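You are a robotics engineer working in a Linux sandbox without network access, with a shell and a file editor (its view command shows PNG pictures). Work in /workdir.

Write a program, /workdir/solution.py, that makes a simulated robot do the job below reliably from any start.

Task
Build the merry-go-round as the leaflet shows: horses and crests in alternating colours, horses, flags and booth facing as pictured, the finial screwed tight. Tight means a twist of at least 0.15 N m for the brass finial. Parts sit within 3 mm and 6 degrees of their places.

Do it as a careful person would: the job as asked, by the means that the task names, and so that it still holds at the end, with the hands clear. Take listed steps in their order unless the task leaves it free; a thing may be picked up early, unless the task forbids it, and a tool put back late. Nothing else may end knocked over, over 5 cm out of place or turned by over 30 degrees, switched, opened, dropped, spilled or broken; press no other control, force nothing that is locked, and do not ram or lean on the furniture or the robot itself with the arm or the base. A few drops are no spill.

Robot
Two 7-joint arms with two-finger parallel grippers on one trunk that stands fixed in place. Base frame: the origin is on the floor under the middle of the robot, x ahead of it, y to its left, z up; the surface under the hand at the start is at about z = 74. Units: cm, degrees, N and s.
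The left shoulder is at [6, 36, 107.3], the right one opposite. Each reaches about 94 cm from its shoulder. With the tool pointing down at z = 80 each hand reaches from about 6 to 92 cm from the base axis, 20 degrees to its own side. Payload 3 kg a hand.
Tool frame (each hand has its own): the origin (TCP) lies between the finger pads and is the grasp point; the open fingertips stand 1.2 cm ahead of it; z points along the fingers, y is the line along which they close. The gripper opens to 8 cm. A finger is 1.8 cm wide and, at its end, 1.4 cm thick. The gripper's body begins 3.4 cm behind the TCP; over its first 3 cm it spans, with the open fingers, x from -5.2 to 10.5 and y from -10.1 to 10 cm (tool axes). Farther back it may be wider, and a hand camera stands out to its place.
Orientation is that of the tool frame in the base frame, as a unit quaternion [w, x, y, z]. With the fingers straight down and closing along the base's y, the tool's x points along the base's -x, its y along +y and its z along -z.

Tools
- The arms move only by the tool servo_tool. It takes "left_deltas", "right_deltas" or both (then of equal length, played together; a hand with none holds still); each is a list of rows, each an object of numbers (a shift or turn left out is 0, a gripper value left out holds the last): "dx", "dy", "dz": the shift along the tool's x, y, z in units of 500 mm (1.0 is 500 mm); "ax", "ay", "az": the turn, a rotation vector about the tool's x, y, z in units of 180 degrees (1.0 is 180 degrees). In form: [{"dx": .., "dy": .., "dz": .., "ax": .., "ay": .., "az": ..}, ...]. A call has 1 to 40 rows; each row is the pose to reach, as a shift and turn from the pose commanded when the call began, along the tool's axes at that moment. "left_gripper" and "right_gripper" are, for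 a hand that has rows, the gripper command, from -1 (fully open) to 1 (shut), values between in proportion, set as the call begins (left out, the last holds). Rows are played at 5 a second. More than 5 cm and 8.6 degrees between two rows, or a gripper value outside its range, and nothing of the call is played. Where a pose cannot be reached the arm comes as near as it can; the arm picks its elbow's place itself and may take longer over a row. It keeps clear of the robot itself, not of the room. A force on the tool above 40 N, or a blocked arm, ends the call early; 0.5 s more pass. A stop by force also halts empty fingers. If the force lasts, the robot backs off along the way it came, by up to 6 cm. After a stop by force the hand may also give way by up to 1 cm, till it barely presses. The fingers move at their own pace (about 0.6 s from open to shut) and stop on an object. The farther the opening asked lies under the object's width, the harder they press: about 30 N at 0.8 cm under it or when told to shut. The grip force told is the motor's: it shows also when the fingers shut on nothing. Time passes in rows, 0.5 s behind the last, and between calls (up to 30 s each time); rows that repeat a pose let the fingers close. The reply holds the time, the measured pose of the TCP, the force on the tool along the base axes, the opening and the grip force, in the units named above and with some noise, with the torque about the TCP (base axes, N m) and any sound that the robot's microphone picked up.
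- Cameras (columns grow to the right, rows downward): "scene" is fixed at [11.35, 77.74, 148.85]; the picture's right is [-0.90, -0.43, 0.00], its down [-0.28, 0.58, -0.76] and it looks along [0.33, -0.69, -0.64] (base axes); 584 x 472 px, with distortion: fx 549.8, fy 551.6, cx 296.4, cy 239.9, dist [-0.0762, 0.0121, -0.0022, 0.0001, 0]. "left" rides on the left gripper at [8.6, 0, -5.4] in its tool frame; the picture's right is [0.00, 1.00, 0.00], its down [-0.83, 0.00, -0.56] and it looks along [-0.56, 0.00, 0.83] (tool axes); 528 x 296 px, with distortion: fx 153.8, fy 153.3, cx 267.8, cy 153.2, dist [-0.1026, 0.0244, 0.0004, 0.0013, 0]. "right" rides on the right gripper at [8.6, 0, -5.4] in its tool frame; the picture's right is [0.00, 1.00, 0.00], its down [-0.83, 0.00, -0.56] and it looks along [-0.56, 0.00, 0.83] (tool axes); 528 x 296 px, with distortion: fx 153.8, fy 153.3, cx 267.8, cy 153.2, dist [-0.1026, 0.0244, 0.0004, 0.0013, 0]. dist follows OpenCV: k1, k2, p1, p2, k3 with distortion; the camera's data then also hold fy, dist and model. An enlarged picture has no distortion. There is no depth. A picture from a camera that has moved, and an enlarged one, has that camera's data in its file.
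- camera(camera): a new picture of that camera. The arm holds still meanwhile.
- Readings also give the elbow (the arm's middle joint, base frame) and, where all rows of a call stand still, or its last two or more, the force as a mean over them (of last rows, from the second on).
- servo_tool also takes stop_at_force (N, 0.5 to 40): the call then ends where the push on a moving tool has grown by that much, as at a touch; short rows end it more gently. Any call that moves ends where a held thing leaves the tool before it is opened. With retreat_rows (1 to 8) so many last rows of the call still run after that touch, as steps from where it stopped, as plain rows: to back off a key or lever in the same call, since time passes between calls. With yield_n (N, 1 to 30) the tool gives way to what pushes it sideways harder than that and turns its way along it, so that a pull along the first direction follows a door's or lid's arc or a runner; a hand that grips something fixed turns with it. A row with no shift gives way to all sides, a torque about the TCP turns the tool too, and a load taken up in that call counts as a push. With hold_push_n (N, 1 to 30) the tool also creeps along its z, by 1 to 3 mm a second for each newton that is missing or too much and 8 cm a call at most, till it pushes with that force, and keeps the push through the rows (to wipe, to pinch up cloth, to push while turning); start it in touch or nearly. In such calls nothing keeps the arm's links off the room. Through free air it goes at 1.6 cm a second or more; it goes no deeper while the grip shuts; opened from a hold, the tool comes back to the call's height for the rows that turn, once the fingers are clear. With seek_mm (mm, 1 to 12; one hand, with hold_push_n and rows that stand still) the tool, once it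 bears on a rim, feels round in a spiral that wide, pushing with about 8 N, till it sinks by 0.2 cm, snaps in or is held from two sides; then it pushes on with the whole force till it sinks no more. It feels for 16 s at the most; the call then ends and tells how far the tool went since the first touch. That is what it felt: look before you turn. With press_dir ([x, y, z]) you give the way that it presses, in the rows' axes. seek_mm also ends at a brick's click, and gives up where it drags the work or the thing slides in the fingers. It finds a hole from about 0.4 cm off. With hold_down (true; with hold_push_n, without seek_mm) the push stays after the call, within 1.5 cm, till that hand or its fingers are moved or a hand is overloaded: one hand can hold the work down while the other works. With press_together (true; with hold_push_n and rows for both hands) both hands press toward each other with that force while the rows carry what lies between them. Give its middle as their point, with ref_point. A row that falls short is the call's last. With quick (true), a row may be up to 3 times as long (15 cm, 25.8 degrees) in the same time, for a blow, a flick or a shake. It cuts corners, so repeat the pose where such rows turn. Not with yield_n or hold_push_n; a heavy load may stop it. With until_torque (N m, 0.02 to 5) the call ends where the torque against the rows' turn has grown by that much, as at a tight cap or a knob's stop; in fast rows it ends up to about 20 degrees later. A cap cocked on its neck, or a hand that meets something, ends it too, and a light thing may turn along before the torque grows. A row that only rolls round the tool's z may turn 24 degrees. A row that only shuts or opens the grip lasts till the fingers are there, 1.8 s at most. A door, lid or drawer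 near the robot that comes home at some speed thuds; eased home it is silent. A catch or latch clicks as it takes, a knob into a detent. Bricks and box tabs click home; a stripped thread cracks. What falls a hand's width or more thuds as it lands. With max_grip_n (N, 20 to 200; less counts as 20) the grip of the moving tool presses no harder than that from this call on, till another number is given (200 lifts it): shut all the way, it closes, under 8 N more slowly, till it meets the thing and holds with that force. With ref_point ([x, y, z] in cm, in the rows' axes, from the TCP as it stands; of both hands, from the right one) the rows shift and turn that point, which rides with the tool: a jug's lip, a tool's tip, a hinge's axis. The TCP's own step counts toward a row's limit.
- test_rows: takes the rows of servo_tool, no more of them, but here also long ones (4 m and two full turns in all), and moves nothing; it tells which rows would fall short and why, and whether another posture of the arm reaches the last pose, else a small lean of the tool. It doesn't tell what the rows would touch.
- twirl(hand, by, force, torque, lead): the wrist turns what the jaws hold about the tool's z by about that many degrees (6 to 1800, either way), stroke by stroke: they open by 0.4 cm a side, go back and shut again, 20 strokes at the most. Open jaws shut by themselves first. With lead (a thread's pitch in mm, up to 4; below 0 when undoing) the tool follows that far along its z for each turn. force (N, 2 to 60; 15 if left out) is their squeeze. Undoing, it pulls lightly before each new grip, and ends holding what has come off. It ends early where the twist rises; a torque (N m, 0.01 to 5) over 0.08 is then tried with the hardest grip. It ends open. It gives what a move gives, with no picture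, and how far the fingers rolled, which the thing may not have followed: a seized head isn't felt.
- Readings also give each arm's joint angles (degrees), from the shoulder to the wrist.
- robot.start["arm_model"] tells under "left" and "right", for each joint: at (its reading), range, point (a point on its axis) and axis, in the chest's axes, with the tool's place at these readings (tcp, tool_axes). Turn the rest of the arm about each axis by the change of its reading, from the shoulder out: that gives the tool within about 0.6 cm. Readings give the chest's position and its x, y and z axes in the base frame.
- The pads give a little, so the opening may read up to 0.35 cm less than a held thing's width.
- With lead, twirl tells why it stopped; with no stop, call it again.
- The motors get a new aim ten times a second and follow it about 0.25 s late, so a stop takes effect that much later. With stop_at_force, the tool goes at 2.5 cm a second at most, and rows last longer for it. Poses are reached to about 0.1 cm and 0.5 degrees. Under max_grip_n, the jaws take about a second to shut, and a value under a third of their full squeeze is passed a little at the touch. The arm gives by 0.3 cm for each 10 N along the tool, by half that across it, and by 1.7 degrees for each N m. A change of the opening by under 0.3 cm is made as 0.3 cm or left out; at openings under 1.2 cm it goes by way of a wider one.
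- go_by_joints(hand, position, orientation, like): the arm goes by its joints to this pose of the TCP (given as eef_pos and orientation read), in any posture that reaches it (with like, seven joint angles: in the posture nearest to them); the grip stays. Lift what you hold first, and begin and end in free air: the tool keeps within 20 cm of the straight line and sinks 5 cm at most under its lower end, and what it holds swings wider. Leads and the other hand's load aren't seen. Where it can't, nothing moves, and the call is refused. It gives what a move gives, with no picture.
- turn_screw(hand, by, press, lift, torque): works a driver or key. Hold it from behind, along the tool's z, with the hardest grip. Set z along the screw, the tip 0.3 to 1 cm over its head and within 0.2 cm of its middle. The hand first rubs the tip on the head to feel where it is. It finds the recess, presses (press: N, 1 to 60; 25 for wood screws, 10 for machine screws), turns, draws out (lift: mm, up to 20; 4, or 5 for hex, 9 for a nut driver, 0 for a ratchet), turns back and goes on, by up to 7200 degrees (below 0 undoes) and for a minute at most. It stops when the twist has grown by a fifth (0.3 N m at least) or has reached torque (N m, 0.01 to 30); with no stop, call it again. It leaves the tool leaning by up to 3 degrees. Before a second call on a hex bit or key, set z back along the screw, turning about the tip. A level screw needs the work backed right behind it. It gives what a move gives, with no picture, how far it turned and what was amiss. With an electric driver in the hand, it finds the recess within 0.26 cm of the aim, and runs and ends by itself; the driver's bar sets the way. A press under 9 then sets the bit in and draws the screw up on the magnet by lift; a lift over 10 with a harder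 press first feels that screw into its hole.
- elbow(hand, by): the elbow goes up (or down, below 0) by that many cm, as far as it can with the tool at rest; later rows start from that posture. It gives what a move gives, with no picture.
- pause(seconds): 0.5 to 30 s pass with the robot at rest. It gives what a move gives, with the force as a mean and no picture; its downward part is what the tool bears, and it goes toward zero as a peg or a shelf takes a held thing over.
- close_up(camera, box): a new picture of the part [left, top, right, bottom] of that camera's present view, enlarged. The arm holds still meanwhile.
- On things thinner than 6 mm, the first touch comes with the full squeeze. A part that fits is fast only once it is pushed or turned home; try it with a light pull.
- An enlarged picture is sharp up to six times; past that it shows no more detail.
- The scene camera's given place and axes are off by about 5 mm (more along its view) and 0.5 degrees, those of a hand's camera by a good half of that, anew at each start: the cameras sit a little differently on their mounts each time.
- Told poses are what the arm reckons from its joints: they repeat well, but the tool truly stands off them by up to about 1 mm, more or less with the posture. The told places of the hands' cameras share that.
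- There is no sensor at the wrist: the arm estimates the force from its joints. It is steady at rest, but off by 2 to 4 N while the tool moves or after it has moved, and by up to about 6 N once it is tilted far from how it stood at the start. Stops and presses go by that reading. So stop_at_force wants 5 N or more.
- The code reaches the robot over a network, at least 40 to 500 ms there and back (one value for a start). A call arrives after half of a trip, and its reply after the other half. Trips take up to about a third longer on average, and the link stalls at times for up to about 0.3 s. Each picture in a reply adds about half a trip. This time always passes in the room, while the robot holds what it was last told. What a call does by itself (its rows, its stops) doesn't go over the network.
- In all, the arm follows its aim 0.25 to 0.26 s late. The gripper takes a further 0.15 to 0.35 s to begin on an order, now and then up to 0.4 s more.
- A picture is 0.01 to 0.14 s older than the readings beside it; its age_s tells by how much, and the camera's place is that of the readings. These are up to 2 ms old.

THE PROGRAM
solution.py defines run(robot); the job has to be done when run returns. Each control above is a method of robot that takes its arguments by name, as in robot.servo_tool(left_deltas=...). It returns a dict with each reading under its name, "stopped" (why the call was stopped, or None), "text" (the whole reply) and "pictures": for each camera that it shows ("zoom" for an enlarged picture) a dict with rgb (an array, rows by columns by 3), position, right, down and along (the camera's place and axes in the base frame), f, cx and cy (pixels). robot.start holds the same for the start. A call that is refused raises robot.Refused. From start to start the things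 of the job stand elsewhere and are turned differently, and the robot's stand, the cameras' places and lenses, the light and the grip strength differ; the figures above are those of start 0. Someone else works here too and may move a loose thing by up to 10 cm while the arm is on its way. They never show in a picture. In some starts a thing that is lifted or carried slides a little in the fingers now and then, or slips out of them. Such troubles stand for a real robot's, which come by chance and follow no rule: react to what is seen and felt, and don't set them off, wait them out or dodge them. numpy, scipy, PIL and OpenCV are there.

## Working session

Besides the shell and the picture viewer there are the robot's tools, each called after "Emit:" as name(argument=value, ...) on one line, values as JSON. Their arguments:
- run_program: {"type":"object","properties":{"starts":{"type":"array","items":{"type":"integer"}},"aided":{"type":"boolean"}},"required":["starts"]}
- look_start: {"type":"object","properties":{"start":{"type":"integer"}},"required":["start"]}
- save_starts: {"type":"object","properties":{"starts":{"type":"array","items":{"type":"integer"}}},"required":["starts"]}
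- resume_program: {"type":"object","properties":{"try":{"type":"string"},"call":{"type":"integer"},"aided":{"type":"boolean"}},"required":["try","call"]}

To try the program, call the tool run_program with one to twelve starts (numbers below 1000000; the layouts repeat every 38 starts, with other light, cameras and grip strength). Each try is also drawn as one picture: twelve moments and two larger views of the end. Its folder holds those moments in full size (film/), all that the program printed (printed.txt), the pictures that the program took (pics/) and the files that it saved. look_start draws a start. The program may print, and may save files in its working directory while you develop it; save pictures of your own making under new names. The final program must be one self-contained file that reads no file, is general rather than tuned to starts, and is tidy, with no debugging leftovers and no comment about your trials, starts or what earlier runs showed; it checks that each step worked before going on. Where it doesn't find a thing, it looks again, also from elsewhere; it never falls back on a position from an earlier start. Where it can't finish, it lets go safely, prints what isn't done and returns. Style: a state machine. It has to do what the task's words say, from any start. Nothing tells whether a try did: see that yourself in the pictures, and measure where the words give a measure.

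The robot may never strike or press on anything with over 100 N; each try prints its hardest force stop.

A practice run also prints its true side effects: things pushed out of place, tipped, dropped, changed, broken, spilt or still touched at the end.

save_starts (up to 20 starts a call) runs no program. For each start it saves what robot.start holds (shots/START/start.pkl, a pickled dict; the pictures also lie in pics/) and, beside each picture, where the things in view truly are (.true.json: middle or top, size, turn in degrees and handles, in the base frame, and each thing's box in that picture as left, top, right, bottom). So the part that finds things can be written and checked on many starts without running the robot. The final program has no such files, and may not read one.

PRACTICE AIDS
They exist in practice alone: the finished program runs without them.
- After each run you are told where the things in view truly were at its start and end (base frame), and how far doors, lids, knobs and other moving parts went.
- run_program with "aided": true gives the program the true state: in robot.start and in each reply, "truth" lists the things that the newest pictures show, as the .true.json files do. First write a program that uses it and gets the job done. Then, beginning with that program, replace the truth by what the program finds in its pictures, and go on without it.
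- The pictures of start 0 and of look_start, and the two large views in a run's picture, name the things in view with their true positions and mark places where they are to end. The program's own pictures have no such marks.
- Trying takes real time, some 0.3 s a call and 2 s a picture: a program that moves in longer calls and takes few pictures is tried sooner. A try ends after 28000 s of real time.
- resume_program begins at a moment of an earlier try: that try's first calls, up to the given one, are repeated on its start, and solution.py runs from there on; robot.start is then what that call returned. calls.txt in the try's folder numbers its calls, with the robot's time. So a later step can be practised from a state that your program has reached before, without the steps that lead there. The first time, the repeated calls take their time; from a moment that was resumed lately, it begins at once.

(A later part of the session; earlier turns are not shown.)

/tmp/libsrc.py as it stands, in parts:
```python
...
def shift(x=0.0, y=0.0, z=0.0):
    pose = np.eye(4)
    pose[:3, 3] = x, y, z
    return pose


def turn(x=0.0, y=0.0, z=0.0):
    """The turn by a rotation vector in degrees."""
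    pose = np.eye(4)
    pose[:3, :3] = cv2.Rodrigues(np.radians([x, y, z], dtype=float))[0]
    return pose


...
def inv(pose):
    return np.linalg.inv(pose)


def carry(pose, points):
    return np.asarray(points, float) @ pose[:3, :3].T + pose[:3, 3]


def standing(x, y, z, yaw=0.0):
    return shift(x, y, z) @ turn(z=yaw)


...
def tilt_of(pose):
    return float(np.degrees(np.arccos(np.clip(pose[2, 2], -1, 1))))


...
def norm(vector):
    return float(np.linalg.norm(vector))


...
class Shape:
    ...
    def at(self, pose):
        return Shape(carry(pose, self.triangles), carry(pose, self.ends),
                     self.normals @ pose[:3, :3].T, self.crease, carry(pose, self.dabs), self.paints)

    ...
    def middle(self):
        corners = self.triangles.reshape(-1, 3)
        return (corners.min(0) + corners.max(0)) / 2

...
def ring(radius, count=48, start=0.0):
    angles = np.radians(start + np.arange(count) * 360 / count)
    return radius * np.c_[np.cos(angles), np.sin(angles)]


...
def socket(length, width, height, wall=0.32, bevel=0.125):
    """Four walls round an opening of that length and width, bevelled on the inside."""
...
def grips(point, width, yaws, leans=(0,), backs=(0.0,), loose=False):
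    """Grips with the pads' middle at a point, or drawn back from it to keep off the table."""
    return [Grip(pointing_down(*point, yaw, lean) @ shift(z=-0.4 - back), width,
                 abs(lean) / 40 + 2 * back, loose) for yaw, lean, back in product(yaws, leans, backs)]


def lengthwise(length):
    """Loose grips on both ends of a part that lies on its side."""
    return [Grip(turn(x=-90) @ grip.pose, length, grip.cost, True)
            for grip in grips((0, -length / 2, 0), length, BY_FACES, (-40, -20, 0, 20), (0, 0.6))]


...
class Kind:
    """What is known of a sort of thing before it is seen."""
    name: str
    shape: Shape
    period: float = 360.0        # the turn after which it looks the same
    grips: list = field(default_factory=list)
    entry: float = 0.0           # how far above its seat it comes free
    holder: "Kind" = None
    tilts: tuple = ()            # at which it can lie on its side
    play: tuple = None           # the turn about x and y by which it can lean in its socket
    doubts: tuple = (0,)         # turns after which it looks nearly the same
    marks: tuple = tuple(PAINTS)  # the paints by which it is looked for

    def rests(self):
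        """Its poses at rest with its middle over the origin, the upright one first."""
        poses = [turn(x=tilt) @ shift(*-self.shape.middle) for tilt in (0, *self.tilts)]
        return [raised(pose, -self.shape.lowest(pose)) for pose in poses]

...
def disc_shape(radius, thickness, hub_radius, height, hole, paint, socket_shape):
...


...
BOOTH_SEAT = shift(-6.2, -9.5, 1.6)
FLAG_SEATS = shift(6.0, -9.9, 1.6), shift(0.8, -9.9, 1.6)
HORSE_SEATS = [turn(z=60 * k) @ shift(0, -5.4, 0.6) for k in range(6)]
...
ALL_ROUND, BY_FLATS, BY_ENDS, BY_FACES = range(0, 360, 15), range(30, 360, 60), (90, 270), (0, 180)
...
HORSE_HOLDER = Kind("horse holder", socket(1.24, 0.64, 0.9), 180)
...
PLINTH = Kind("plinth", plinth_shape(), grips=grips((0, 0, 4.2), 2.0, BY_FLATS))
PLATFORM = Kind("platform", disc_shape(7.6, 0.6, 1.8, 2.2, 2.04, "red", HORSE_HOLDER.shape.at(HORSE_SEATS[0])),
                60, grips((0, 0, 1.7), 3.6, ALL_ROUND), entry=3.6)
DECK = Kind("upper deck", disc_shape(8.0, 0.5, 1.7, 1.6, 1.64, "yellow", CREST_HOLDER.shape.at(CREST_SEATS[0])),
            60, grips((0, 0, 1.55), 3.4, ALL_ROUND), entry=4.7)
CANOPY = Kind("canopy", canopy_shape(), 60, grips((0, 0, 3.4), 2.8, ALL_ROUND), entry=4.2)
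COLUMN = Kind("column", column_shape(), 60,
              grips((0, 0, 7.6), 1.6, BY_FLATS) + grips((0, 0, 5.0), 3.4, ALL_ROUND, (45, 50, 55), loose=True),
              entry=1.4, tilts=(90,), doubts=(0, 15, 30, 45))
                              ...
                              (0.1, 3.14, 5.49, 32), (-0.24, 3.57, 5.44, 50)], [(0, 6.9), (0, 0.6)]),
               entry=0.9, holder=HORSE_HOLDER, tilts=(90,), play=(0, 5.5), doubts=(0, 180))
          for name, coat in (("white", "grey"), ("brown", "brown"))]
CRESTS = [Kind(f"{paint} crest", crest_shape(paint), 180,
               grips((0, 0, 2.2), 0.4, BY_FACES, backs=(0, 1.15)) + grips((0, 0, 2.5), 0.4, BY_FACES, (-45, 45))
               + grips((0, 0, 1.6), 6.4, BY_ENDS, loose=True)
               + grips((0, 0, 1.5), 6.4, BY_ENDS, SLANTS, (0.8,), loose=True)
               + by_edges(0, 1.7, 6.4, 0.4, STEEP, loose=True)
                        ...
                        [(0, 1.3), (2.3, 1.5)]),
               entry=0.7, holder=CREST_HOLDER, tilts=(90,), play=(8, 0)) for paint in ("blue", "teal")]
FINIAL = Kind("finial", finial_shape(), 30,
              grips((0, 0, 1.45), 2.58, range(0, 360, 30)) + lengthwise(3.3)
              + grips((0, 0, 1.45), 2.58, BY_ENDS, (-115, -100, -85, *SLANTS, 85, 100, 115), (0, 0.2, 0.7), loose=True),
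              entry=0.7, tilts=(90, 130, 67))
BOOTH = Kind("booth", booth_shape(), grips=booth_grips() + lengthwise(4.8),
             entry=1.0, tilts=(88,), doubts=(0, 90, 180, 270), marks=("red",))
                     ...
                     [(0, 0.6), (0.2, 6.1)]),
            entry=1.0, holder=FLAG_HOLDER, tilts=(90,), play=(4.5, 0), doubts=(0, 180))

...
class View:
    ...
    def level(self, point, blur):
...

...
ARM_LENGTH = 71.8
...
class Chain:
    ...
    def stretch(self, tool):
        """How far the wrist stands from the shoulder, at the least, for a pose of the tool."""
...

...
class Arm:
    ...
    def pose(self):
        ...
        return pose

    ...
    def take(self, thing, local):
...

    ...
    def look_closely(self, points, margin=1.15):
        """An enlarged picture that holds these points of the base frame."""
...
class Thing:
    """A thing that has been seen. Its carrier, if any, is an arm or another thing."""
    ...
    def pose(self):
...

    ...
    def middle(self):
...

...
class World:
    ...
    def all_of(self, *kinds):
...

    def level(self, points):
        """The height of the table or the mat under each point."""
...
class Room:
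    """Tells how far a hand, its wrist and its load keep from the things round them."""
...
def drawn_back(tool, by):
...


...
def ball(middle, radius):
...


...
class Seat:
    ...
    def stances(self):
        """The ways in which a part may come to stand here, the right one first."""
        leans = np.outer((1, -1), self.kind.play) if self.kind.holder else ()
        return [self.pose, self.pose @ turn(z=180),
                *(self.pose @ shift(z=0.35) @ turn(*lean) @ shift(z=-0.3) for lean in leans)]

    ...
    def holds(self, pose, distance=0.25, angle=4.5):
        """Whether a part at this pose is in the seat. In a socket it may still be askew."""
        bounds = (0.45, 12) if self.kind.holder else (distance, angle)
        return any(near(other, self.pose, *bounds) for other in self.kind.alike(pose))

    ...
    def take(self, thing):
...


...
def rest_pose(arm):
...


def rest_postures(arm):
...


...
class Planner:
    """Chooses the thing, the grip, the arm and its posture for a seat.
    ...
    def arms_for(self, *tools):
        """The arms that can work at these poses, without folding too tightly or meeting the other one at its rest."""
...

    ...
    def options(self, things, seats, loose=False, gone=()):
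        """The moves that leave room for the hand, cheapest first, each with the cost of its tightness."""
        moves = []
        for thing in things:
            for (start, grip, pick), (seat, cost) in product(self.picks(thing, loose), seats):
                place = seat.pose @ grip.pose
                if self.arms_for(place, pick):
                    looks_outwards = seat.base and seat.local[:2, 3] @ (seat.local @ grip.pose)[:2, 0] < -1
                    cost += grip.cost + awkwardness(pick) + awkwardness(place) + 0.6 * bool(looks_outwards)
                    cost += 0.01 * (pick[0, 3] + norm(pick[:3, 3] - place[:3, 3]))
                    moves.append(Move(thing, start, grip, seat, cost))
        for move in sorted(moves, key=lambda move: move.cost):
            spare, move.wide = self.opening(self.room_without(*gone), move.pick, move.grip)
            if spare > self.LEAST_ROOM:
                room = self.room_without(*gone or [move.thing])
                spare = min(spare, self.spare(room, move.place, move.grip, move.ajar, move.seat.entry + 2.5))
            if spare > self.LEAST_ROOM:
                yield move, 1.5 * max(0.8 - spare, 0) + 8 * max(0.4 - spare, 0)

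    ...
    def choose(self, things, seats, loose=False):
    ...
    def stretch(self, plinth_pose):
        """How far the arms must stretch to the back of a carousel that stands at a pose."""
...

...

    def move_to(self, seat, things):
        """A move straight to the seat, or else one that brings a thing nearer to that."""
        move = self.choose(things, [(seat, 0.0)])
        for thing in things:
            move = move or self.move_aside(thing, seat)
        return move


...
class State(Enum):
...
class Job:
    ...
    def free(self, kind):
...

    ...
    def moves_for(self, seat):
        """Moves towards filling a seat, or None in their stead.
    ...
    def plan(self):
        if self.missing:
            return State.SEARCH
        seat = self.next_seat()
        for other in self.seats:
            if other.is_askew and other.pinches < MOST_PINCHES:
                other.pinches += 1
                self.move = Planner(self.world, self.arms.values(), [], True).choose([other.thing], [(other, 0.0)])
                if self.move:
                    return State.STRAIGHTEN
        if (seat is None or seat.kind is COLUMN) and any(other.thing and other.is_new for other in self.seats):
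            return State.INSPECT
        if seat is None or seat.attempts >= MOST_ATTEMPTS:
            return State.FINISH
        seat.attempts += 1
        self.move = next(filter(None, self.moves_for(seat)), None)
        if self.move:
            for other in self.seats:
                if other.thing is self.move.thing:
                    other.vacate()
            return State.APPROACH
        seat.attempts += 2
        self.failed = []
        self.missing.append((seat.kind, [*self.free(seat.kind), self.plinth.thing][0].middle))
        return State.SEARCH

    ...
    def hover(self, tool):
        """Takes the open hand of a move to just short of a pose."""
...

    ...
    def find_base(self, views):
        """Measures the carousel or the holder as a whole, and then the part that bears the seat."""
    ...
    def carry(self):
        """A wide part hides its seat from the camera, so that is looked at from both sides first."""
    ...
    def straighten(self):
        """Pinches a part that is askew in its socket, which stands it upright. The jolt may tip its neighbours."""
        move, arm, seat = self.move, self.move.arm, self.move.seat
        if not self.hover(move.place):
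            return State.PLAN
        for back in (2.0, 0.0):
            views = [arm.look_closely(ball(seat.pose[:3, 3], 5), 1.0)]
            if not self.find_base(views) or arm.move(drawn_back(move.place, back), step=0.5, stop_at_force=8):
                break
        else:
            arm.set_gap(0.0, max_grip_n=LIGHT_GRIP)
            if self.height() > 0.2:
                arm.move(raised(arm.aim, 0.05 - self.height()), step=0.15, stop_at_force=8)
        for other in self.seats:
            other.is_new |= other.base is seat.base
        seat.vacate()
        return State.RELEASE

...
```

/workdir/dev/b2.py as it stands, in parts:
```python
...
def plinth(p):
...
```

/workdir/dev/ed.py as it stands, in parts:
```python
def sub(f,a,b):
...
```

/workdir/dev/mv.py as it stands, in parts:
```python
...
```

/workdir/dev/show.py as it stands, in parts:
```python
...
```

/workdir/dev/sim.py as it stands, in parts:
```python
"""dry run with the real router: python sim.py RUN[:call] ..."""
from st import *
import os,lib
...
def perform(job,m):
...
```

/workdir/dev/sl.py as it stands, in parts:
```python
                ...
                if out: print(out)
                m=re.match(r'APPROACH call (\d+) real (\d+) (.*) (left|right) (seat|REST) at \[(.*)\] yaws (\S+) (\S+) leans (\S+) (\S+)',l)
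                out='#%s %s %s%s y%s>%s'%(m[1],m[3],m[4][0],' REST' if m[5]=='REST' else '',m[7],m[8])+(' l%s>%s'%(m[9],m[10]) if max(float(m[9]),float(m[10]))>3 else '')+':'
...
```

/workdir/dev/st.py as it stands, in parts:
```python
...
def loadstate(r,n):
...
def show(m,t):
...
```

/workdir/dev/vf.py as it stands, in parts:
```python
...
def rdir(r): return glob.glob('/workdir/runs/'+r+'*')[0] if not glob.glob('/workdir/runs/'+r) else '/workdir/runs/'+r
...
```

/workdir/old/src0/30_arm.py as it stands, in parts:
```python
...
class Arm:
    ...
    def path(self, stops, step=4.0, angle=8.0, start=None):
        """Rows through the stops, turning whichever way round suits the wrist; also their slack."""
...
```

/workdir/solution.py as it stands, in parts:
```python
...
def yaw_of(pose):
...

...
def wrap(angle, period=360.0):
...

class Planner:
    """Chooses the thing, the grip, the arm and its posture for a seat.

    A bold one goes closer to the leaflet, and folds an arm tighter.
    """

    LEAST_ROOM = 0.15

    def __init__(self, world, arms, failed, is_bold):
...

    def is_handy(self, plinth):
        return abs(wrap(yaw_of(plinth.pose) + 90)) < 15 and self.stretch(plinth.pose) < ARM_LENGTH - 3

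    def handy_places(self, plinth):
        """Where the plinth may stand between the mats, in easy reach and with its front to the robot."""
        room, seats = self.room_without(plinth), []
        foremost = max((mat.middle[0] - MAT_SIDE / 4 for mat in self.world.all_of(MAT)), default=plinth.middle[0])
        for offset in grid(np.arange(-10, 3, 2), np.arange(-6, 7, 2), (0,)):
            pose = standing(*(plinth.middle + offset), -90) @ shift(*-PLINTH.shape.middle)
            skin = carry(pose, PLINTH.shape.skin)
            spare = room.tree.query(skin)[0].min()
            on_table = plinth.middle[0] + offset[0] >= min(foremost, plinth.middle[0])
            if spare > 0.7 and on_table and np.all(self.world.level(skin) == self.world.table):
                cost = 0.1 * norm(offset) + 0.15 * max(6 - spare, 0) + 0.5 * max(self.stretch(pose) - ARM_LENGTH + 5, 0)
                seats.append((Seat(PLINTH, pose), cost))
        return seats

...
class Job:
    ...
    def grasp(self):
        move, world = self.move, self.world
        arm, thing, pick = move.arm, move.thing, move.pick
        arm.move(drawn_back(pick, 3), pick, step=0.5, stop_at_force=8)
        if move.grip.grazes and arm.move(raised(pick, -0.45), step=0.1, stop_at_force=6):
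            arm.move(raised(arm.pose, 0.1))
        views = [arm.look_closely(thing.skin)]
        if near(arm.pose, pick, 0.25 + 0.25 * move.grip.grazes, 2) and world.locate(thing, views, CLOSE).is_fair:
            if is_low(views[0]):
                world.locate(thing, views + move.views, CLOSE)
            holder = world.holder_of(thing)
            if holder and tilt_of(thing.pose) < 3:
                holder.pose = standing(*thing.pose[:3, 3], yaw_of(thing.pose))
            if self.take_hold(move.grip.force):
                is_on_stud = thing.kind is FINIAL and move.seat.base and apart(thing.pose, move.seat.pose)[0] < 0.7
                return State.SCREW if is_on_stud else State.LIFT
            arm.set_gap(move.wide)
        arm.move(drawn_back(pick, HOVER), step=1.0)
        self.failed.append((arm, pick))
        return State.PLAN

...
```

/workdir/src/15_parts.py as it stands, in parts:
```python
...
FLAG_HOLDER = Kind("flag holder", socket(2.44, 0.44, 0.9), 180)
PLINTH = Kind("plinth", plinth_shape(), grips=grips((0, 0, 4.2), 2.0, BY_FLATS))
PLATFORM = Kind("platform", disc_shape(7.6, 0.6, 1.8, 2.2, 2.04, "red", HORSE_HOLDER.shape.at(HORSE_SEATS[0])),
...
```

```bash
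cd /workdir/dev; cat ed.py | head -30; cat > e1.py <<'E'
from ed import *
sub('15', '''    play: tuple = None           # the turn about x and y by which it can lean in its socket''',
 '''    play: tuple = ()             # the turns about x and y by which it can lean in its socket, either way''')
sub('15','play=(0, 5.5)','play=((0, 5.5),)')
sub('15','play=(8, 0))','play=((8, 0), (34, 0)))')
sub('15','play=(4.5, 0)','play=((4.5, 0),)')
sub('15','''               grips((0, 0, 2.2), 0.4, BY_FACES, backs=(0, 1.15)) + grips((0, 0, 2.5), 0.4, BY_FACES, (-45, 45))
''','''               grips((0, 0, 2.2), 0.4, BY_FACES, backs=(0, 1.15))
               + grips((0, 0, 2.5), 0.4, BY_FACES, (-45, 45), (0, 0.5, 0.9))
''')
sub('15','''PLATFORM = Kind("platform", disc_shape(7.6, 0.6, 1.8, 2.2, 2.04, "red", HORSE_HOLDER.shape.at(HORSE_SEATS[0])),
                60, grips((0, 0, 1.7), 3.6, ALL_ROUND), entry=3.6)''','''PLATFORM = Kind("platform", disc_shape(7.6, 0.6, 1.8, 2.2, 2.04, "red", HORSE_HOLDER.shape.at(HORSE_SEATS[0])),
                60, hub_grips(1.7, 3.6, ALL_ROUND), entry=3.6)''')
sub('15','60, grips((0, 0, 1.55), 3.4, ALL_ROUND), entry=4.7)','60, hub_grips(1.55, 3.4, ALL_ROUND), entry=4.7)')
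sub('15','60, grips((0, 0, 3.4), 2.8, ALL_ROUND), entry=4.2)','60, hub_grips(3.4, 2.8, ALL_ROUND), entry=4.2)')
sub('15','              grips((0, 0, 7.6), 1.6, BY_FLATS) + grips(','              hub_grips(7.6, 1.6, BY_FLATS) + grips(')
sub('15','''def lengthwise(length):''','''def hub_grips(height, width, yaws):
    """Grips on a round part from straight above, and leaning ones for where it lies far off."""
    leaning = grips((0, 0, height), width, yaws, (-30, -15, 15, 30), (0.2,))
    return grips((0, 0, height), width, yaws) + [replace(grip, cost=grip.cost + 1) for grip in leaning]


def lengthwise(length):''')
sub('50','''        leans = np.outer((1, -1), self.kind.play) if self.kind.holder else ()
        return [self.pose, self.pose @ turn(z=180),
                *(self.pose @ shift(z=0.35) @ turn(*lean) @ shift(z=-0.3) for lean in leans)]''',
'''        leans = [np.multiply(way, lean) for lean in self.kind.play for way in (1, -1)]
        return [self.pose, self.pose @ turn(z=180),
                *(self.pose @ shift(z=0.27 + norm(lean) / 90) @ turn(*lean) @ shift(z=-0.3) for lean in leans)]''')
sub('50','bounds = (0.45, 12) if','bounds = (0.6, 42) if')
sub('50','''                if self.arms_for(place, pick):
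                    looks_outwards''','''                arms = self.arms_for(place, pick)
                if arms:
                    cost += 0.5 * max(min(arm.chain.stretch(pick) for arm in arms) - ARM_LENGTH + 4, 0)
                    looks_outwards''')
sub('50','''    def move_to(self, seat, things):''','''    def pinch(self, seat):
        """A move that starts with the open fingers upright round the top of a part that is askew in its socket."""
        top = carry(inv(seat.pose) @ seat.thing.pose, seat.kind.shape.middle * (0, 0, 1.6))
        beside = replace(seat, local=seat.local @ shift(*top[:2]))
        move = self.choose([Thing(seat.kind, beside.pose)], [(beside, 0.0)])
        return move and replace(move, thing=seat.thing, start=beside.pose, seat=seat, wide=move.ajar)

    def move_to(self, seat, things):''')
sub('60','Planner(self.world, self.arms.values(), [], True).choose([other.thing], [(other, 0.0)])','Planner(self.world, self.arms.values(), [], True).pinch(other)')
sub('60','''        if not self.hover(move.place):
            return State.PLAN
        for back in (2.0, 0.0):
            views = [arm.look_closely(ball(seat.pose[:3, 3], 5), 1.0)]
            if not self.find_base(views) or arm.move(drawn_back(move.place, back), step=0.5, stop_at_force=8):
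                break
        else:
            arm.set_gap''','''        aside = inv(move.place) @ move.pick
        if not self.hover(move.pick):
            return State.PLAN
        for back in (2.0, 0.0):
            views = [arm.look_closely(ball(seat.pose[:3, 3], 5), 1.0)]
            if not self.find_base(views) or arm.move(drawn_back(move.place @ aside, back), step=0.5, stop_at_force=8):
                break
        else:
            arm.move(move.place, step=0.2, stop_at_force=8)
            arm.set_gap''')
E
python e1.py; cat lib.py | head -20; cat sim.py
cat > t2.py <<'E'
from st import *
for r in sys.argv[1:]:
    n=int(os.path.basename(sorted(glob.glob(rdir(r)+'/st/*_INSPECT.pkl'))[-1])[:4])
    job=loadstate(r,n); W=job.world; out=[]
    for o in job.arms.values():
        o.aim=rest_pose(o); o.readings[o.name+'_joint angles']=rest_postures(o)[0]
    for s in job.seats[9:15]:
        if s.thing: s.thing.pose=s.pose
    for i in range(9,15):
        seat=job.seats[i]; row=''
        if not seat.thing: continue
        for p in seat.stances[2:]:
            seat.thing.pose=p; t=time.time()
            m=Planner(W,job.arms.values(),[],True).pinch(seat)
            row+=' NONE' if m is None else ' %s%.0f/%.1f'%(m.arm.name[0],180-tilt_of(m.pick),m.cost)
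        seat.thing.pose=seat.pose; out.append(row)
    print(r,job.plinth.thing.middle.round(),'|'.join(out))
E
sed -i 's/^from st import \*$/from st import *\nimport os/' t2.py; time python t2.py 038_start157 038_start160 038_start175
```

```text
def sub(f,a,b):
    f='/workdir/src/'+[x for x in __import__('os').listdir('/workdir/src') if x.startswith(str(f))][0]
    s=open(f).read(); assert s.count(a)==1,(s.count(a),a); open(f,'w').write(s.replace(a,b))
def between_(f,a,b,new):
    f='/workdir/src/'+[x for x in __import__('os').listdir('/workdir/src') if x.startswith(str(f))][0]
    s=open(f).read(); i=s.index(a); j=s.index(b,i+1); open(f,'w').write(s[:i]+new+s[j:])
import glob,pickle,sys,json,time
src=''.join(open(f).read() for f in sorted(glob.glob('/workdir/src/*.py')))
open('/tmp/libsrc.py','w').write(src)
exec(compile(src,'/tmp/libsrc.py','exec'))
np.set_printoptions(precision=2,suppress=True,linewidth=200)
sys.path.insert(0,'/workdir/dev')
from show import mont
NOM=shift(8.6,0,-5.4)@turn(y=-34.2)@turn(z=90)
def campose(c):
    T=np.eye(4); M=np.c_[c['right'],c['down'],c['along']]; u,_,v=np.linalg.svd(M); T[:3,:3]=u@v; T[:3,3]=c['position']; return T
def M7():
    p=pickle.load(open('/workdir/data/plinth_final.pkl','rb'))
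    return {h:NOM@twist(np.array([p[f'm{h}{i}'] for i in range(6)])) for h in ('left','right')}
def mkview(d,mount=None):
    if 'tool' in d: tool=d['tool'].copy()
    else:
        tool=campose(d['pic'])@inv(NOM); tool[:3,3]=d['p']
    return View(d['pic'],tool,MOUNT if mount is None else mount,d['gap'])
def overlay(view,items,sc=2,cover=None,colour=(0,255,255)):
    im=cv2.resize(view.rgb,None,fx=sc,fy=sc,interpolation=cv2.INTER_CUBIC)
"""dry run with the real router: python sim.py RUN[:call] ..."""
from st import *
import os,lib
class Ref(Exception): pass
def setj(a,pose,j):
    a.aim=pose; r=a.readings; r[a.name+'_joint angles']=j; r[a.name+'_eef_pos']=pose[:3,3]; r[a.name+'_orientation']=np.roll(Rotation.from_matrix(pose[:3,:3]).as_quat(),1)
def play(a,poses,gap=None,**o):
    js=a.chain.trace(poses,a.joints)
    if gap is not None: a.readings[a.name+'_finger_gap']=gap
    if js is None: FLAGS.append('IK'); return 'fell short'
    setj(a,poses[-1],js[-1])
def act(a,c,**k): setj(a,rest_pose(a),np.array(k['like']))
Arm.play=play; Arm.act=act; Arm.can_follow=lambda a,p:True
FLAGS=[]
def perform(job,m):
    a=m.arm; job.move=m; th=m.thing; th.pose=m.start
    if not job.hover(m.pick): return 'nohover'
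    if a.move(m.pick,step=1): return 'nopick'
    a.readings[a.name+'_finger_gap']=m.grip.width; a.take(th,inv(m.grip.pose)); bad=None
    if a.move(raised(a.aim,3),step=1): bad='nolift'
    elif not job.get_to(a,job.over_seat(m.seat.entry+2.5)): bad='nocarry'
    elif a.move(job.over_seat(0),step=1): bad='noplace'
    a.load=None; th.pass_to(None)
    if bad: th.pose=m.start; setj(a,rest_pose(a),rest_postures(a)[0]); return bad
    a.readings[a.name+'_finger_gap']=m.ajar
    if a.move(drawn_back(a.aim,HOVER),step=1): FLAGS.append('noback')
def simrun(job,quiet=True):
    W=job.world; out=[]; job.is_tight=True; job.failed=[]; job.robot=type('R',(),dict(Refused=Ref))
    for s in job.seats: s.attempts=0; s.__dict__.setdefault('pinches',0)
    for n in range(80):
        seat=job.next_seat()
        if seat is None: break
        if not job.free(seat.kind): W.add(seat.kind,seat.pose); out.append('unseen '+seat.kind.name); continue
        t=time.time(); seat.attempts+=1; m=next(filter(None,job.moves_for(seat)),None); text=show(m,t); FLAGS.clear()
        if m:
            for o in job.seats:
                if o.thing is m.thing: o.vacate()
        bad=m and perform(job,m)
        if not quiet or m is None or bad or FLAGS or (m.seat is not seat and m.thing.kind is not PLINTH) or m.cost>6 or time.time()-t>25:
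            out.append(('' if m is None or m.seat is seat else 'SEAT ' if m.seat in job.seats else 'REST%d '%tilt_of(m.seat.pose))+(seat.kind.name+' ' if m is None else '')+text+(' !'+bad if bad else '')+''.join(' !'+f for f in FLAGS))
        if m is None: seat.attempts+=2; job.failed=[]
        if seat.attempts>9: job.free(seat.kind)[-1].pose=seat.pose; out.append('GIVEUP'); continue
        if bad: job.failed.append((m.arm,m.pick))
        elif m: m.thing.pose=m.seat.pose if m.seat.base or m.thing.kind is PLINTH else land(W,m.thing,m.seat.pose)
    return out
if __name__=='__main__':
  for arg in sys.argv[1:]:
    a,_,n=arg.partition(':')
    for d in sorted(glob.glob('/workdir/runs/'+a+('' if n else '*'))):
        r=d.split('/')[-1]; f=sorted(glob.glob(d+'/st/*_PLAN.pkl'))
        if not f: continue
        job=loadstate(r,int(n or os.path.basename(f[0])[:4]))
        for s,l in zip(job.seats[-3:],(BOOTH_SEAT,*FLAG_SEATS)): s.local=l
        t=time.time(); p=job.plinth.thing.middle[:2].round(); out=simrun(job,not n)
        print(r[:3]+r[9:],p,'%.0fs'%(time.time()-t),'; '.join(out).replace('white ','').replace('brown ','').replace('blue ','').replace('teal ',''),flush=True)
038_start157 [53.  2. 77.]  l45/2.3 l45/2.9 l45/3.5 l0/3.8| r45/2.1 r45/2.7 r45/3.2 r0/3.5| l45/2.5 l45/2.9 r0/3.6 r0/3.6| l45/2.4 l45/2.9 r45/3.8 l0/3.9| l45/2.6 l45/2.9 l0/3.5 l0/3.5| l45/2.1 l45/2.4 l45/3.3 l0/3.5
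038_start160 [64. -3. 77.]  r45/2.4 r45/2.9 r45/3.6 r0/3.9| r45/2.2 r45/2.8 r45/3.4 r0/3.6| r45/2.8 r45/3.2 r0/3.7 r0/3.7| r45/2.5 r45/2.9 r45/3.8 r0/4.0| l45/2.5 l45/2.8 l45/3.7 l0/3.6| l45/2.2 l45/2.5 l45/3.4 l0/3.6
038_start175 [57.  7. 77.]  l45/2.5 l45/3.5 l45/3.5 l0/3.9| r45/2.2 r45/3.0 r45/3.3 l0/3.6| l45/2.3 l45/2.6 l45/3.7 l0/3.6| l45/2.5 l45/2.8 l45/3.7 l0/4.0| l45/2.2 l45/2.6 l45/3.3 l0/3.6
real	0m48.535s
user	0m48.664s
sys	0m0.052s
```

```bash
cd /workdir/dev; python - <<'E'
from ed import *
sub('15','grips=grips((0, 0, 4.2), 2.0, BY_FLATS))','grips=hub_grips(4.2, 2.0, BY_FLATS))')
sub('15','''"""Grips on a round part from straight above, and leaning ones for where it lies far off."""''','''"""Grips on a part's hub from straight above, and leaning ones for where it stands far off."""''')
E
time python sim.py 038_start154:97 | tr ';' '\n' | head -30
cat > t3.py <<'E'
"""push each big thing 10 cm in 8 directions; is there a move?"""
from sim import *
for r in sys.argv[1:]:
    n=int(os.path.basename(sorted(glob.glob(rdir(r)+'/st/*_PLAN.pkl'))[0])[:4]); out=[]
    for kind,idx in ((PLINTH,0),(PLATFORM,0),(COLUMN,7),(DECK,8),(CANOPY,15),(FINIAL,16),(BOOTH,17)):
        for d in ring(10,6):
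            job=loadstate(r,n); W=job.world; job.robot=type('R',(),dict(Refused=Ref))
            for s,l in zip(job.seats[-3:],(BOOTH_SEAT,*FLAG_SEATS)): s.local=l
            th=W.all_of(kind)[0]; p=shift(*d)@th.pose; p[2,3]+=W.level(p[:3,3])-W.level(th.pose[:3,3]); th.pose=p
            if Room(W,[th]).tree.query(th.skin)[0].min()<0.3: continue
            if kind is not PLINTH:
                pl=job.plinth.thing; pl.pose=standing(min(pl.pose[0,3],68),pl.pose[1,3],pl.pose[2,3],-90)
            for s in job.seats[:idx]:
                f=job.free(s.kind)
                if f: f[0].pose=s.pose; s.take(f[0])
            seat=job.seats[idx]; seat.attempts=1; t=time.time()
            m=next(filter(None,job.moves_for(seat)),None); bad=m and perform(job,m)
            if m is None or bad or m.cost>6.5: out.append('%s%s %s %s'%(kind.name,th.middle[:2].round(),show(m,t),bad or ''))
    print(r,'; '.join(out),flush=True)
E
python - <<'E'
from st import *
import os
rows=[]
for d in sorted(glob.glob('/workdir/runs/03[0-9]_*')):
    f=sorted(glob.glob(d+'/st/*_PLAN.pkl'))
    if not f: continue
    try: job=loadstate(d.split('/')[-1],int(os.path.basename(f[0])[:4]))
    except Exception as e: continue
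    rows.append((round(job.plinth.thing.middle[0]),round(job.plinth.thing.middle[1]),d.split('/')[-1]))
rows.sort(); print(rows[:5],rows[-8:])
E
```

```text
038154 [67.  0.] 25s REST0 plinth l y-0>0 l0>0 c2.7 3s
 REST0 plinth l y0>0 l0>0 c2.7 3s
 platform l y-2>15 l15>15 c4.7 1s
 horse l y0>0 l0>0 c2.0 0s
 horse l y1>60 l0>0 c2.4 1s
 horse l y1>120 l0>0 c2.6 0s
 horse l y-0>-180 l0>0 c2.6 0s
 horse l y1>-120 l25>25 c3.9 0s
 horse l y0>-60 l0>0 c2.0 0s
 column r y11>0 l0>0 c2.4 0s
 upper deck r y-1>0 l0>0 c4.0 1s
 crest r y89>90 l0>0 c1.3 0s
 crest r y89>-30 l0>0 c1.1 0s
 crest r y89>30 l1>0 c1.3 0s
 crest r y89>90 l1>0 c1.8 0s
 crest r y89>-30 l0>0 c2.0 0s
 REST0 crest r y-1>-1 l25>25 c4.5 2s
 crest r y89>30 l0>0 c1.1 0s
 canopy l y-0>15 l7>0 c1.3 0s
 REST0 finial r y-153>0 l25>25 c4.3 6s
 finial r y0>0 l0>0 c1.5 0s
 booth r@-93 y-1>0 l35>35 c3.1 1s
 flag r y-1>0 l40>40 c2.7 0s
 flag r y-1>0 l40>40 c2.8 0s
[(47, -7, '031_start73'), (47, -7, '034_start111'), (49, -8, '034_start38'), (49, -8, '035_start38'), (50, -8, '038_start166')] [(68, -11, '038_start160'), (68, -2, '031_start49'), (68, -2, '034_start87'), (71, 4, '038_start154'), (71, 9, '031_start74'), (71, 10, '030_start36'), (72, -5, '038_start162'), (74, 6, '038_start172')]
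real	0m25.614s
user	0m25.746s
sys	0m0.054s
```

```bash
cd /workdir/dev; python - <<'E'
from ed import *
sub('50','''            if spare > 0.7 and on_table and np.all(''','''            is_better = not self.faces_robot(plinth) or self.stretch(pose) < self.stretch(plinth.pose) - 1.5
            if is_better and spare > 0.7 and on_table and np.all(''')
sub('50','''    def is_handy(self, plinth):
        return abs(wrap(yaw_of(plinth.pose) + 90)) < 15 and self.stretch''','''    def is_handy(self, plinth):
        return faces_robot(plinth) and self.stretch''')
sub('50','not self.faces_robot(plinth)','not faces_robot(plinth)')
sub('50','''class Planner:''','''def faces_robot(thing):
    return abs(wrap(yaw_of(thing.pose) + 90)) < 15


class Planner:''')
E
(timeout 1500 python t3.py 038_start172 038_start162 030_start36 031_start73 038_start166 > /tmp/t3.txt 2>&1 &)
cd /workdir; cat src/*.py dev/tail.py > solution.py; ls runs/038_start157/st | grep -E '077|078'; echo "{'limit':4500,'resume':'/workdir/runs/038_start157/st/0773_INSPECT.pkl'}" > dev/cfg.txt
```

```text
0773_INSPECT.pkl
0773_PLAN.pkl
0788_PLAN.pkl
0788_STRAIGHTEN.pkl
```

Emit:
resume_program(try="038_start157", call=773)

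```text
start 157: the program ran to its end; ended at 1683 s after 134 calls; force stops 1, the hardest at 40 N; side effects: none; picture: runs/039_start157/film.png
truly, at the start (base frame, cm): fairground plinth middle [52.9, 1.7, 76.9], turned 95.0 degrees; round platform middle [66.3, 41.4, 75.8], turned -147.0 degrees; carousel horse middle [47.9, 45.6, 78.6], turned -90.0 degrees; carousel horse middle [42.7, 38.6, 78.6], turned -90.0 degrees; carousel horse middle [65.0, 26.7, 78.6], turned -90.0 degrees; carousel horse middle [42.7, 45.6, 78.6], turned -90.0 degrees; carousel horse middle [60.4, 26.6, 78.6], turned -90.0 degrees; carousel horse middle [55.8, 26.6, 78.6], turned -90.0 degrees; centre column middle [44.5, -24.9, 80.3], turned -74.0 degrees; upper deck middle [62.9, -39.0, 75.5], turned 105.0 degrees; painted crest middle [42.5, -18.2, 76.3], turned -90.0 degrees; painted crest middle [47.1, -18.2, 76.3], turned -90.0 degrees; painted crest middle [56.3, -18.2, 76.3], turned -90.0 degrees; painted crest middle [51.7, -18.2, 76.3], turned -90.0 degrees; painted crest middle [60.9, -18.2, 76.3], turned -90.0 degrees; painted crest middle [65.5, -18.2, 76.3], turned -90.0 degrees
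truly, at the end (base frame, cm): fairground plinth middle [53.0, 1.8, 76.9], turned -90.0 degrees; round platform middle [54.7, 1.8, 77.3], turned -149.0 degrees; carousel horse middle [57.2, 6.5, 80.7], turned 151.0 degrees; carousel horse middle [52.2, -3.0, 80.7], turned -29.0 degrees; carousel horse middle [57.6, -2.8, 80.7], turned 31.0 degrees; carousel horse middle [60.1, 2.0, 80.7], turned 91.0 degrees; carousel horse middle [49.3, 1.6, 80.7], turned -89.0 degrees; carousel horse middle [51.9, 6.3, 80.7], turned -149.0 degrees; centre column middle [54.7, 1.8, 84.0], turned -30.0 degrees; upper deck middle [54.7, 1.8, 85.6], turned 91.0 degrees; painted crest middle [47.9, 1.7, 86.9], turned -89.0 degrees; painted crest middle [51.4, -4.1, 86.9], turned 151.0 degrees; painted crest middle [58.2, -4.1, 86.9], turned -149.0 degrees; painted crest middle [61.6, 1.9, 86.9], turned -89.0 degrees; painted crest middle [58.1, 7.7, 86.9], turned 151.0 degrees; painted crest middle [51.3, 7.6, 86.9], turned -149.0 degrees
The merry-go-round is built and its finial is tight.
seated 20 attempts 21113111111111112311 pinches 00000000011210100000 calls 907 real 179 cpu 50 MB 235
```

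```bash
cd /workdir/dev; python - <<'E'
from ed import *
sub('60','''        arm.move(drawn_back(pick, 3), pick, step=0.5, stop_at_force=8)
''','''        arm.move(drawn_back(pick, 3), pick, step=0.2 if move.grip.grazes else 0.5, stop_at_force=8)
''')
E
cd ..; cat src/*.py dev/tail.py > solution.py; echo "{'limit':4500,'seats':2,'resume':'/workdir/runs/038_start154/st/0097_PLAN.pkl'}" > dev/cfg.txt; cat /tmp/t3.txt
```

```text
038_start172 plinth[69.  9.] plinth l y-99>0 l0>0 c7.3 1s ; booth[ 75. -28.] booth r y-39>90 l40>40 c8.4 11s 
038_start162 finial[ 74. -36.] finial r y-141>-90 l25>55 c9.4 7s ; booth[ 74. -40.] booth r y161>60 l48>40 c8.5 8s ; booth[ 74. -40.] booth r@-93 y-19>90 l33>55 c9.6 18s ; booth[ 74. -40.] booth r@-93 y-19>90 l33>55 c9.2 12s ; booth[ 74. -40.] booth r y161>60 l48>40 c12.3 40s 
030_start36 booth[ 80. -29.] booth r@-7 y154>90 l47>40 c8.5 13s ; booth[ 80. -29.] booth r@-7 y154>90 l47>40 c8.5 13s ; booth[ 80. -29.] booth r@-7 y154>90 l47>40 c8.5 12s 
031_start73 
038_start166 finial[ 38. -51.] NONE 6s ; booth[41. -4.] booth r y10>90 l50>50 c6.7 5s 
```

Emit:
resume_program(try="038_start154", call=97)

```text
start 154: the program ran to its end; ended at 291 s after 44 calls; force stops 0; side effects: none; picture: runs/040_start154/film.png
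truly, at the start (base frame, cm): fairground plinth middle [70.9, 4.0, 76.9], turned -117.0 degrees; round platform middle [84.6, 50.6, 75.8], turned 133.0 degrees; carousel horse middle [68.2, 47.5, 78.6], turned -90.0 degrees; carousel horse middle [63.0, 40.4, 78.6], turned -90.0 degrees; carousel horse middle [85.2, 28.5, 78.6], turned -90.0 degrees; carousel horse middle [63.0, 47.4, 78.6], turned -90.0 degrees; carousel horse middle [80.6, 28.5, 78.6], turned -90.0 degrees; carousel horse middle [76.0, 28.5, 78.6], turned -90.0 degrees; centre column middle [60.7, -22.8, 80.3], turned 46.0 degrees; upper deck middle [77.7, -30.3, 75.5], turned -91.0 degrees; painted crest middle [61.1, -15.0, 76.3], turned -91.0 degrees; painted crest middle [65.7, -15.1, 76.3], turned -91.0 degrees; painted crest middle [74.9, -15.3, 76.3], turned -91.0 degrees; painted crest middle [70.3, -15.2, 76.3], turned -91.0 degrees; painted crest middle [79.5, -15.3, 76.3], turned -91.0 degrees; painted crest middle [84.1, -15.4, 76.3], turned -91.0 degrees
truly, at the end (base frame, cm): fairground plinth middle [67.0, 0.1, 76.9], turned -90.0 degrees; round platform middle [68.7, 0.0, 77.3], turned 150.0 degrees; carousel horse middle [63.3, 0.0, 80.7], turned -91.0 degrees; carousel horse middle [63.0, 40.4, 78.6], turned -90.0 degrees; carousel horse middle [85.2, 28.5, 78.6], turned -90.0 degrees; carousel horse middle [63.0, 47.4, 78.6], turned -90.0 degrees; carousel horse middle [80.6, 28.5, 78.6], turned -90.0 degrees; carousel horse middle [76.0, 28.5, 78.6], turned -90.0 degrees; centre column middle [60.7, -22.8, 80.3], turned 46.0 degrees; upper deck middle [77.7, -30.3, 75.5], turned -91.0 degrees; painted crest middle [61.1, -15.0, 76.3], turned -91.0 degrees; painted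 crest middle [65.7, -15.1, 76.3], turned -91.0 degrees; painted crest middle [74.9, -15.3, 76.3], turned -91.0 degrees; painted crest middle [70.3, -15.2, 76.3], turned -91.0 degrees; painted crest middle [79.5, -15.3, 76.3], turned -91.0 degrees; painted crest middle [84.1, -15.4, 76.3], turned -91.0 degrees
Not done: brown horse, white horse, brown horse, white horse, brown horse, column, upper deck, blue crest, teal crest, blue crest, teal crest, blue crest, teal crest, canopy, finial, booth, flag, flag
seated 2 attempts 31100000000000000000 pinches 00000000000000000000 calls 141 real 56 cpu 6 MB 160
```

```bash
cd /workdir; for s in 173 175 174; do echo == $s; grep -E '^APPROACH.*(finial|booth)|^(PUT_BACK|RECOVER|SEARCH)|finial.*BAD' runs/038_start$s/log.txt | sed -E 's/ real [0-9]+//; s/APPROACH call//; s/ +/ /g' | cut -c1-100; done; for s in 160 166; do echo == $s; grep -E '^APPROACH.*(flag|booth)|^(PUT_BACK|RECOVER|SEARCH)|(booth|flag).*BAD' runs/038_start$s/log.txt | sed -E 's/ real [0-9]+//; s/APPROACH call//; s/ +/ /g' | cut -c1-100; done
```

```text
== 173
SEARCH call 58
 fit finial v[79, 82] s0.60 e 0.27 p 0.88 n 302 BAD d [ 0.08 0.28 0.02 -0.07 -0.5 -3.53] 0.3s
 fit finial v[101, 104] s0.60 e 0.18 p 0.90 n 281 BAD d [-0.03 -0. 0.01 0.04 0.12 -1.07] 0.3s
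 493 finial right seat at [ 57.89 -33.03 76.35] yaws 19 0 leans 0 0 cost 1.45 None
 fit finial v[498] s0.60 e 0.03 p 0.00 n 326 BAD d [-0.34 -0.08 -0.02 -0.01 -0.05 0.05] 0.1s
SEARCH call 504
 fit finial v[539, 542] s0.60 e 0.26 p 0.30 n 360 BAD d [ 0.36 0.87 -0.15 -0.69 0.16 7.58] 0.2s
 564 finial right REST at [ 60.65 -61.16 75.19] yaws -91 60 leans 30 0 cost 1.57 None
SEARCH call 570
 592 finial right REST at [ 60.67 -61.19 75.18] yaws -90 60 leans 30 0 cost 1.73 None
SEARCH call 598
 620 finial right REST at [ 60.66 -61.17 75.25] yaws 90 -120 leans 30 0 cost 1.73 [ -7.24 -14.58 -11
 646 finial right REST at [ 72.83 -41.99 76.15] yaws 150 60 leans 45 35 cost 5.82 None
 669 finial right seat at [ 72.79 -39.39 76.34] yaws -4 0 leans 1 0 cost 1.71 None
 790 booth right seat at [ 52.49 -37.39 77.18] yaws 0 -3 leans 36 35 cost 3.22 [-100.77 -58.32 71.55
== 175
PUT_BACK call 256
 469 finial right REST at [ 59.39 -26.95 75.93] yaws -125 -120 leans 0 0 cost 1.02 [ 59.21 -48.27 -7
 476 finial right REST at [ 59.66 -26.57 76.05] yaws 56 60 leans 0 0 cost -0.10 [ -7.24 -14.6 -11.03
RECOVER call 488
SEARCH call 489
 fit finial v[492, 493, 496, 497, 500, 501, 504, 505] s0.60 e 0.03 p 0.00 n 303 BAD d [-0.07 0.39 -0
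 511 finial right REST at [ 57.29 -23.9 75.79] yaws 99 -30 leans 16 25 cost 3.11 None
 533 finial right REST at [ 64.59 -26.31 76.05] yaws 151 60 leans 46 35 cost 5.39 None
 555 finial right seat at [ 64.78 -26.13 76.35] yaws 1 0 leans 1 0 cost 1.43 None
 682 booth right seat at [ 47.52 -27.19 77.06] yaws -0 -4 leans 35 35 cost 3.02 [-93.76 -43.93 69.23
== 174
SEARCH call 67
 471 finial right REST at [ 43.14 -18.56 75.01] yaws 62 -30 leans 15 25 cost 5.39 None
 fit finial v[476] s0.60 e 0.11 p 0.29 n 259 BAD d [ 1.37 -0.63 0.02 -0.23 0.17 -1.72] 0.2s
SEARCH call 482
 507 finial right REST at [ 43. -20.86 75.03] yaws -55 -30 leans 16 25 cost 5.87 None
 529 finial right REST at [ 65.08 -34.18 75.95] yaws -30 60 leans 31 50 cost 5.91 None
 556 finial right seat at [ 65.54 -36.68 76.38] yaws 0 0 leans 0 0 cost 1.35 None
 694 booth right seat at [ 48.12 -36.28 77.07] yaws 4 -4 leans 35 35 cost 3.25 [-100.75 -58.33 71.56
== 160
 588 booth right REST at [ 52.57 -44.09 75.08] yaws 104 60 leans 48 40 cost 9.46 None
 594 booth right REST at [ 52.58 -44.1 75.06] yaws -75 90 leans 33 55 cost 10.18 [-93.75 -43.94 69.2
 608 booth right REST at [ 52.57 -44.08 75.09] yaws 14 60 leans 2 2 cost 1.09 [ -7.25 -14.63 -11.03 
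 630 booth right REST at [ 75.26 -42.21 75.87] yaws 150 90 leans 48 40 cost 8.48 None
 652 booth right seat at [ 75.37 -45.17 77.12] yaws -90 -4 leans 30 30 cost 2.98 None
 677 flag right seat at [ 58.56 -50.43 78.3 ] yaws 2 0 leans 40 40 cost 3.16 [ 65.99 -63.59 -71.6 13
 704 flag right seat at [ 63.55 -50.18 78.3 ] yaws 1 0 leans 40 40 cost 3.17 None
== 166
SEARCH call 69
 625 booth right seat at [ 35.89 -43.12 77.06] yaws -80 -3 leans 30 30 cost 3.35 [-93.76 -43.93 69.2
 653 flag right REST at [ 42.79 -48.71 78.2 ] yaws 91 -89 leans 30 30 cost 7.84 [ -7.23 -14.58 -11.0
 fit flag holder v[676] s0.20 e 0.37 p 0.00 n 89 BAD d [ 0.02 -0. 0.02 -0.01 0.02 -0.06] 0.1s
 676 flag right seat at [ 42.52 -47.71 78.28] yaws -0 180 leans 42 45 cost 3.19 None
 697 flag right REST at [ 37.78 -48.7 78.25] yaws -0 -0 leans 40 40 cost 4.19 [ -7.23 -14.58 -11.02 
 fit flag holder v[713] s0.20 e 0.47 p 0.00 n 31 BAD d [-0. -0.04 -0.14 0. 0. -0.01] 0.0s
PUT_BACK call 713
 725 flag right REST at [ 37.43 -48.79 78.28] yaws -1 -0 leans 53 55 cost 4.04 None
 fit flag holder v[737] s0.20 e 1.00 p 0.00 n 9 BAD d [-0. -0.07 -0.14 0.01 -0. -0.08] 0.0s
PUT_BACK call 737
 745 flag right REST at [ 37.41 -48.76 78.33] yaws -179 180 leans 39 40 cost 4.92 None
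 772 flag right seat at [ 42.31 -48.72 78.27] yaws 0 -0 leans 44 40 cost 4.35 [-100.77 -58.31 71.57 
```

```bash
cd /workdir; L=runs/038_start173/log.txt; grep -n -E 'finial' $L | sed -n 1,30p | cut -c1-150; n=$(grep -n 'APPROACH call 564' $L | cut -d: -f1); sed -n "$n,+8p" $L | cut -c1-170; cd dev; python mv.py 173:28r 173:79 173:104 173:498 173:567 173:570
```

```text
57:  gather finial 0/1 10s
65:  gather finial 0/1 11s
66:  gather finial 1/1 22s
67:       finial [ 57.68 -33.51  81.54] yaw -174 tilt 12 
70:    fit finial      v[79, 82] s0.60 e 0.27 p 0.88 n  302 BAD d [ 0.08  0.28  0.02 -0.07 -0.5  -3.53]   0.3s
75:  gather finial 0/1 12s
76:  gather finial 1/1 23s
77:       finial [ 57.79 -32.87  81.48] yaw 11 tilt 20 
80:    fit finial      v[101, 104] s0.60 e 0.18 p 0.90 n  281 BAD d [-0.03 -0.    0.01  0.04  0.12 -1.07]   0.3s
670:APPROACH call 493 real 940 finial right seat at [ 57.89 -33.03  76.35] yaws 19 0 leans 0 0 cost 1.45 None
673:    fit finial      v[498] s0.60 e 0.03 p 0.00 n  326 BAD d [-0.34 -0.08 -0.02 -0.01 -0.05  0.05]   0.1s
681:  gather finial 0/1 1s
682:  gather finial 0/1 15s
687:  gather finial 0/1 8s
688:  gather finial 1/1 19s
689:       finial [58.31 -8.46 84.58] yaw -11 tilt 82 
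692:    fit finial      v[539, 542] s0.60 e 0.26 p 0.30 n  360 BAD d [ 0.36  0.87 -0.15 -0.69  0.16  7.58]   0.2s
697:  gather finial 1/1 3s
698:       finial [ 60.6  -61.24  75.34] yaw 88 tilt 90 
701:    fit finial      v[561, 564] s0.60 e 0.72 p 0.64 n  445 d [ 0.04  0.08 -0.15  0.   -0.02  1.76]   0.2s
702:  gather finial 0/0 0s
704:APPROACH call 564 real 1067 finial right REST at [ 60.65 -61.16  75.19] yaws -91 60 leans 30 0 cost 1.57 None
707:    fit finial      v[567, 570] s0.60 e 0.48 p 0.68 n  447 d [ 0.03 -0.03 -0.03 -0.03  0.52  0.07]   0.3s
713:  gather finial 1/1 2s
714:       finial [ 60.56 -61.22  75.24] yaw 89 tilt 90 
717:    fit finial      v[589, 592] s0.60 e 0.80 p 0.69 n  410 d [ 0.11  0.04 -0.05 -0.06  0.18  0.34]   0.2s
718:  gather finial 0/0 0s
720:APPROACH call 592 real 1103 finial right REST at [ 60.67 -61.19  75.18] yaws -90 60 leans 30 0 cost 1.73 None
723:    fit finial      v[595, 598] s0.60 e 0.54 p 0.65 n  444 d [ 0.01 -0.   -0.02 -0.06  0.01 -0.06]   0.2s
729:  gather finial 1/1 3s
APPROACH call 564 real 1067 finial right REST at [ 60.65 -61.16  75.19] yaws -91 60 leans 30 0 cost 1.57 None
  #566 servo_tool r rows 14 t 1069 pos [ 60.62 -57.72  81.22] F [-2.7 -1.9  2.8] Tz 0.05 gap 5.3 gf 0.0 J [-126  -76  112  118   64   40   44]  
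  #569 servo_tool r rows 12 t 1072 pos [ 59.74 -59.97  84.62] F [-1.9 -0.5  1.4] Tz 0.06 gap 5.3 gf 0.0 J [-144  -54  115  114   61   57   -5]  
    fit finial      v[567, 570] s0.60 e 0.48 p 0.68 n  447 d [ 0.03 -0.03 -0.03 -0.03  0.52  0.07]   0.3s
SEARCH call 570 real 1079
  #572 servo_tool r rows 23 t 1082 pos [ 49.9  -74.45  97.41] F [-0.7 -0.4  0.1] Tz -0.02 gap 8.0 gf 0.1 J [-160  -33  109  114   46   65 -124]  
  #576 servo_tool r rows 11 t 1086 pos [ 40.55 -61.47  97.48] F [-1.7 -0.6  0.8] Tz -0.05 gap 8.0 gf 0.1 J [-107  -42   69  150   64   56  -84]  
  #580 servo_tool r rows 11 t 1090 pos [ 49.49 -48.33  97.38] F [-1.9 -2.5 -0.4] Tz 0.01 gap 8.0 gf 0.0 J [-96 -62  79 144  66  64 -10]  
  #584 servo_tool r rows 13 t 1094 pos [ 56.59 -61.33  94.64] F [-0.9 -2.6  0.2] Tz 0.05 gap 8.0 gf 0.0 J [-140  -51  102  110   44   75  -56]  
```

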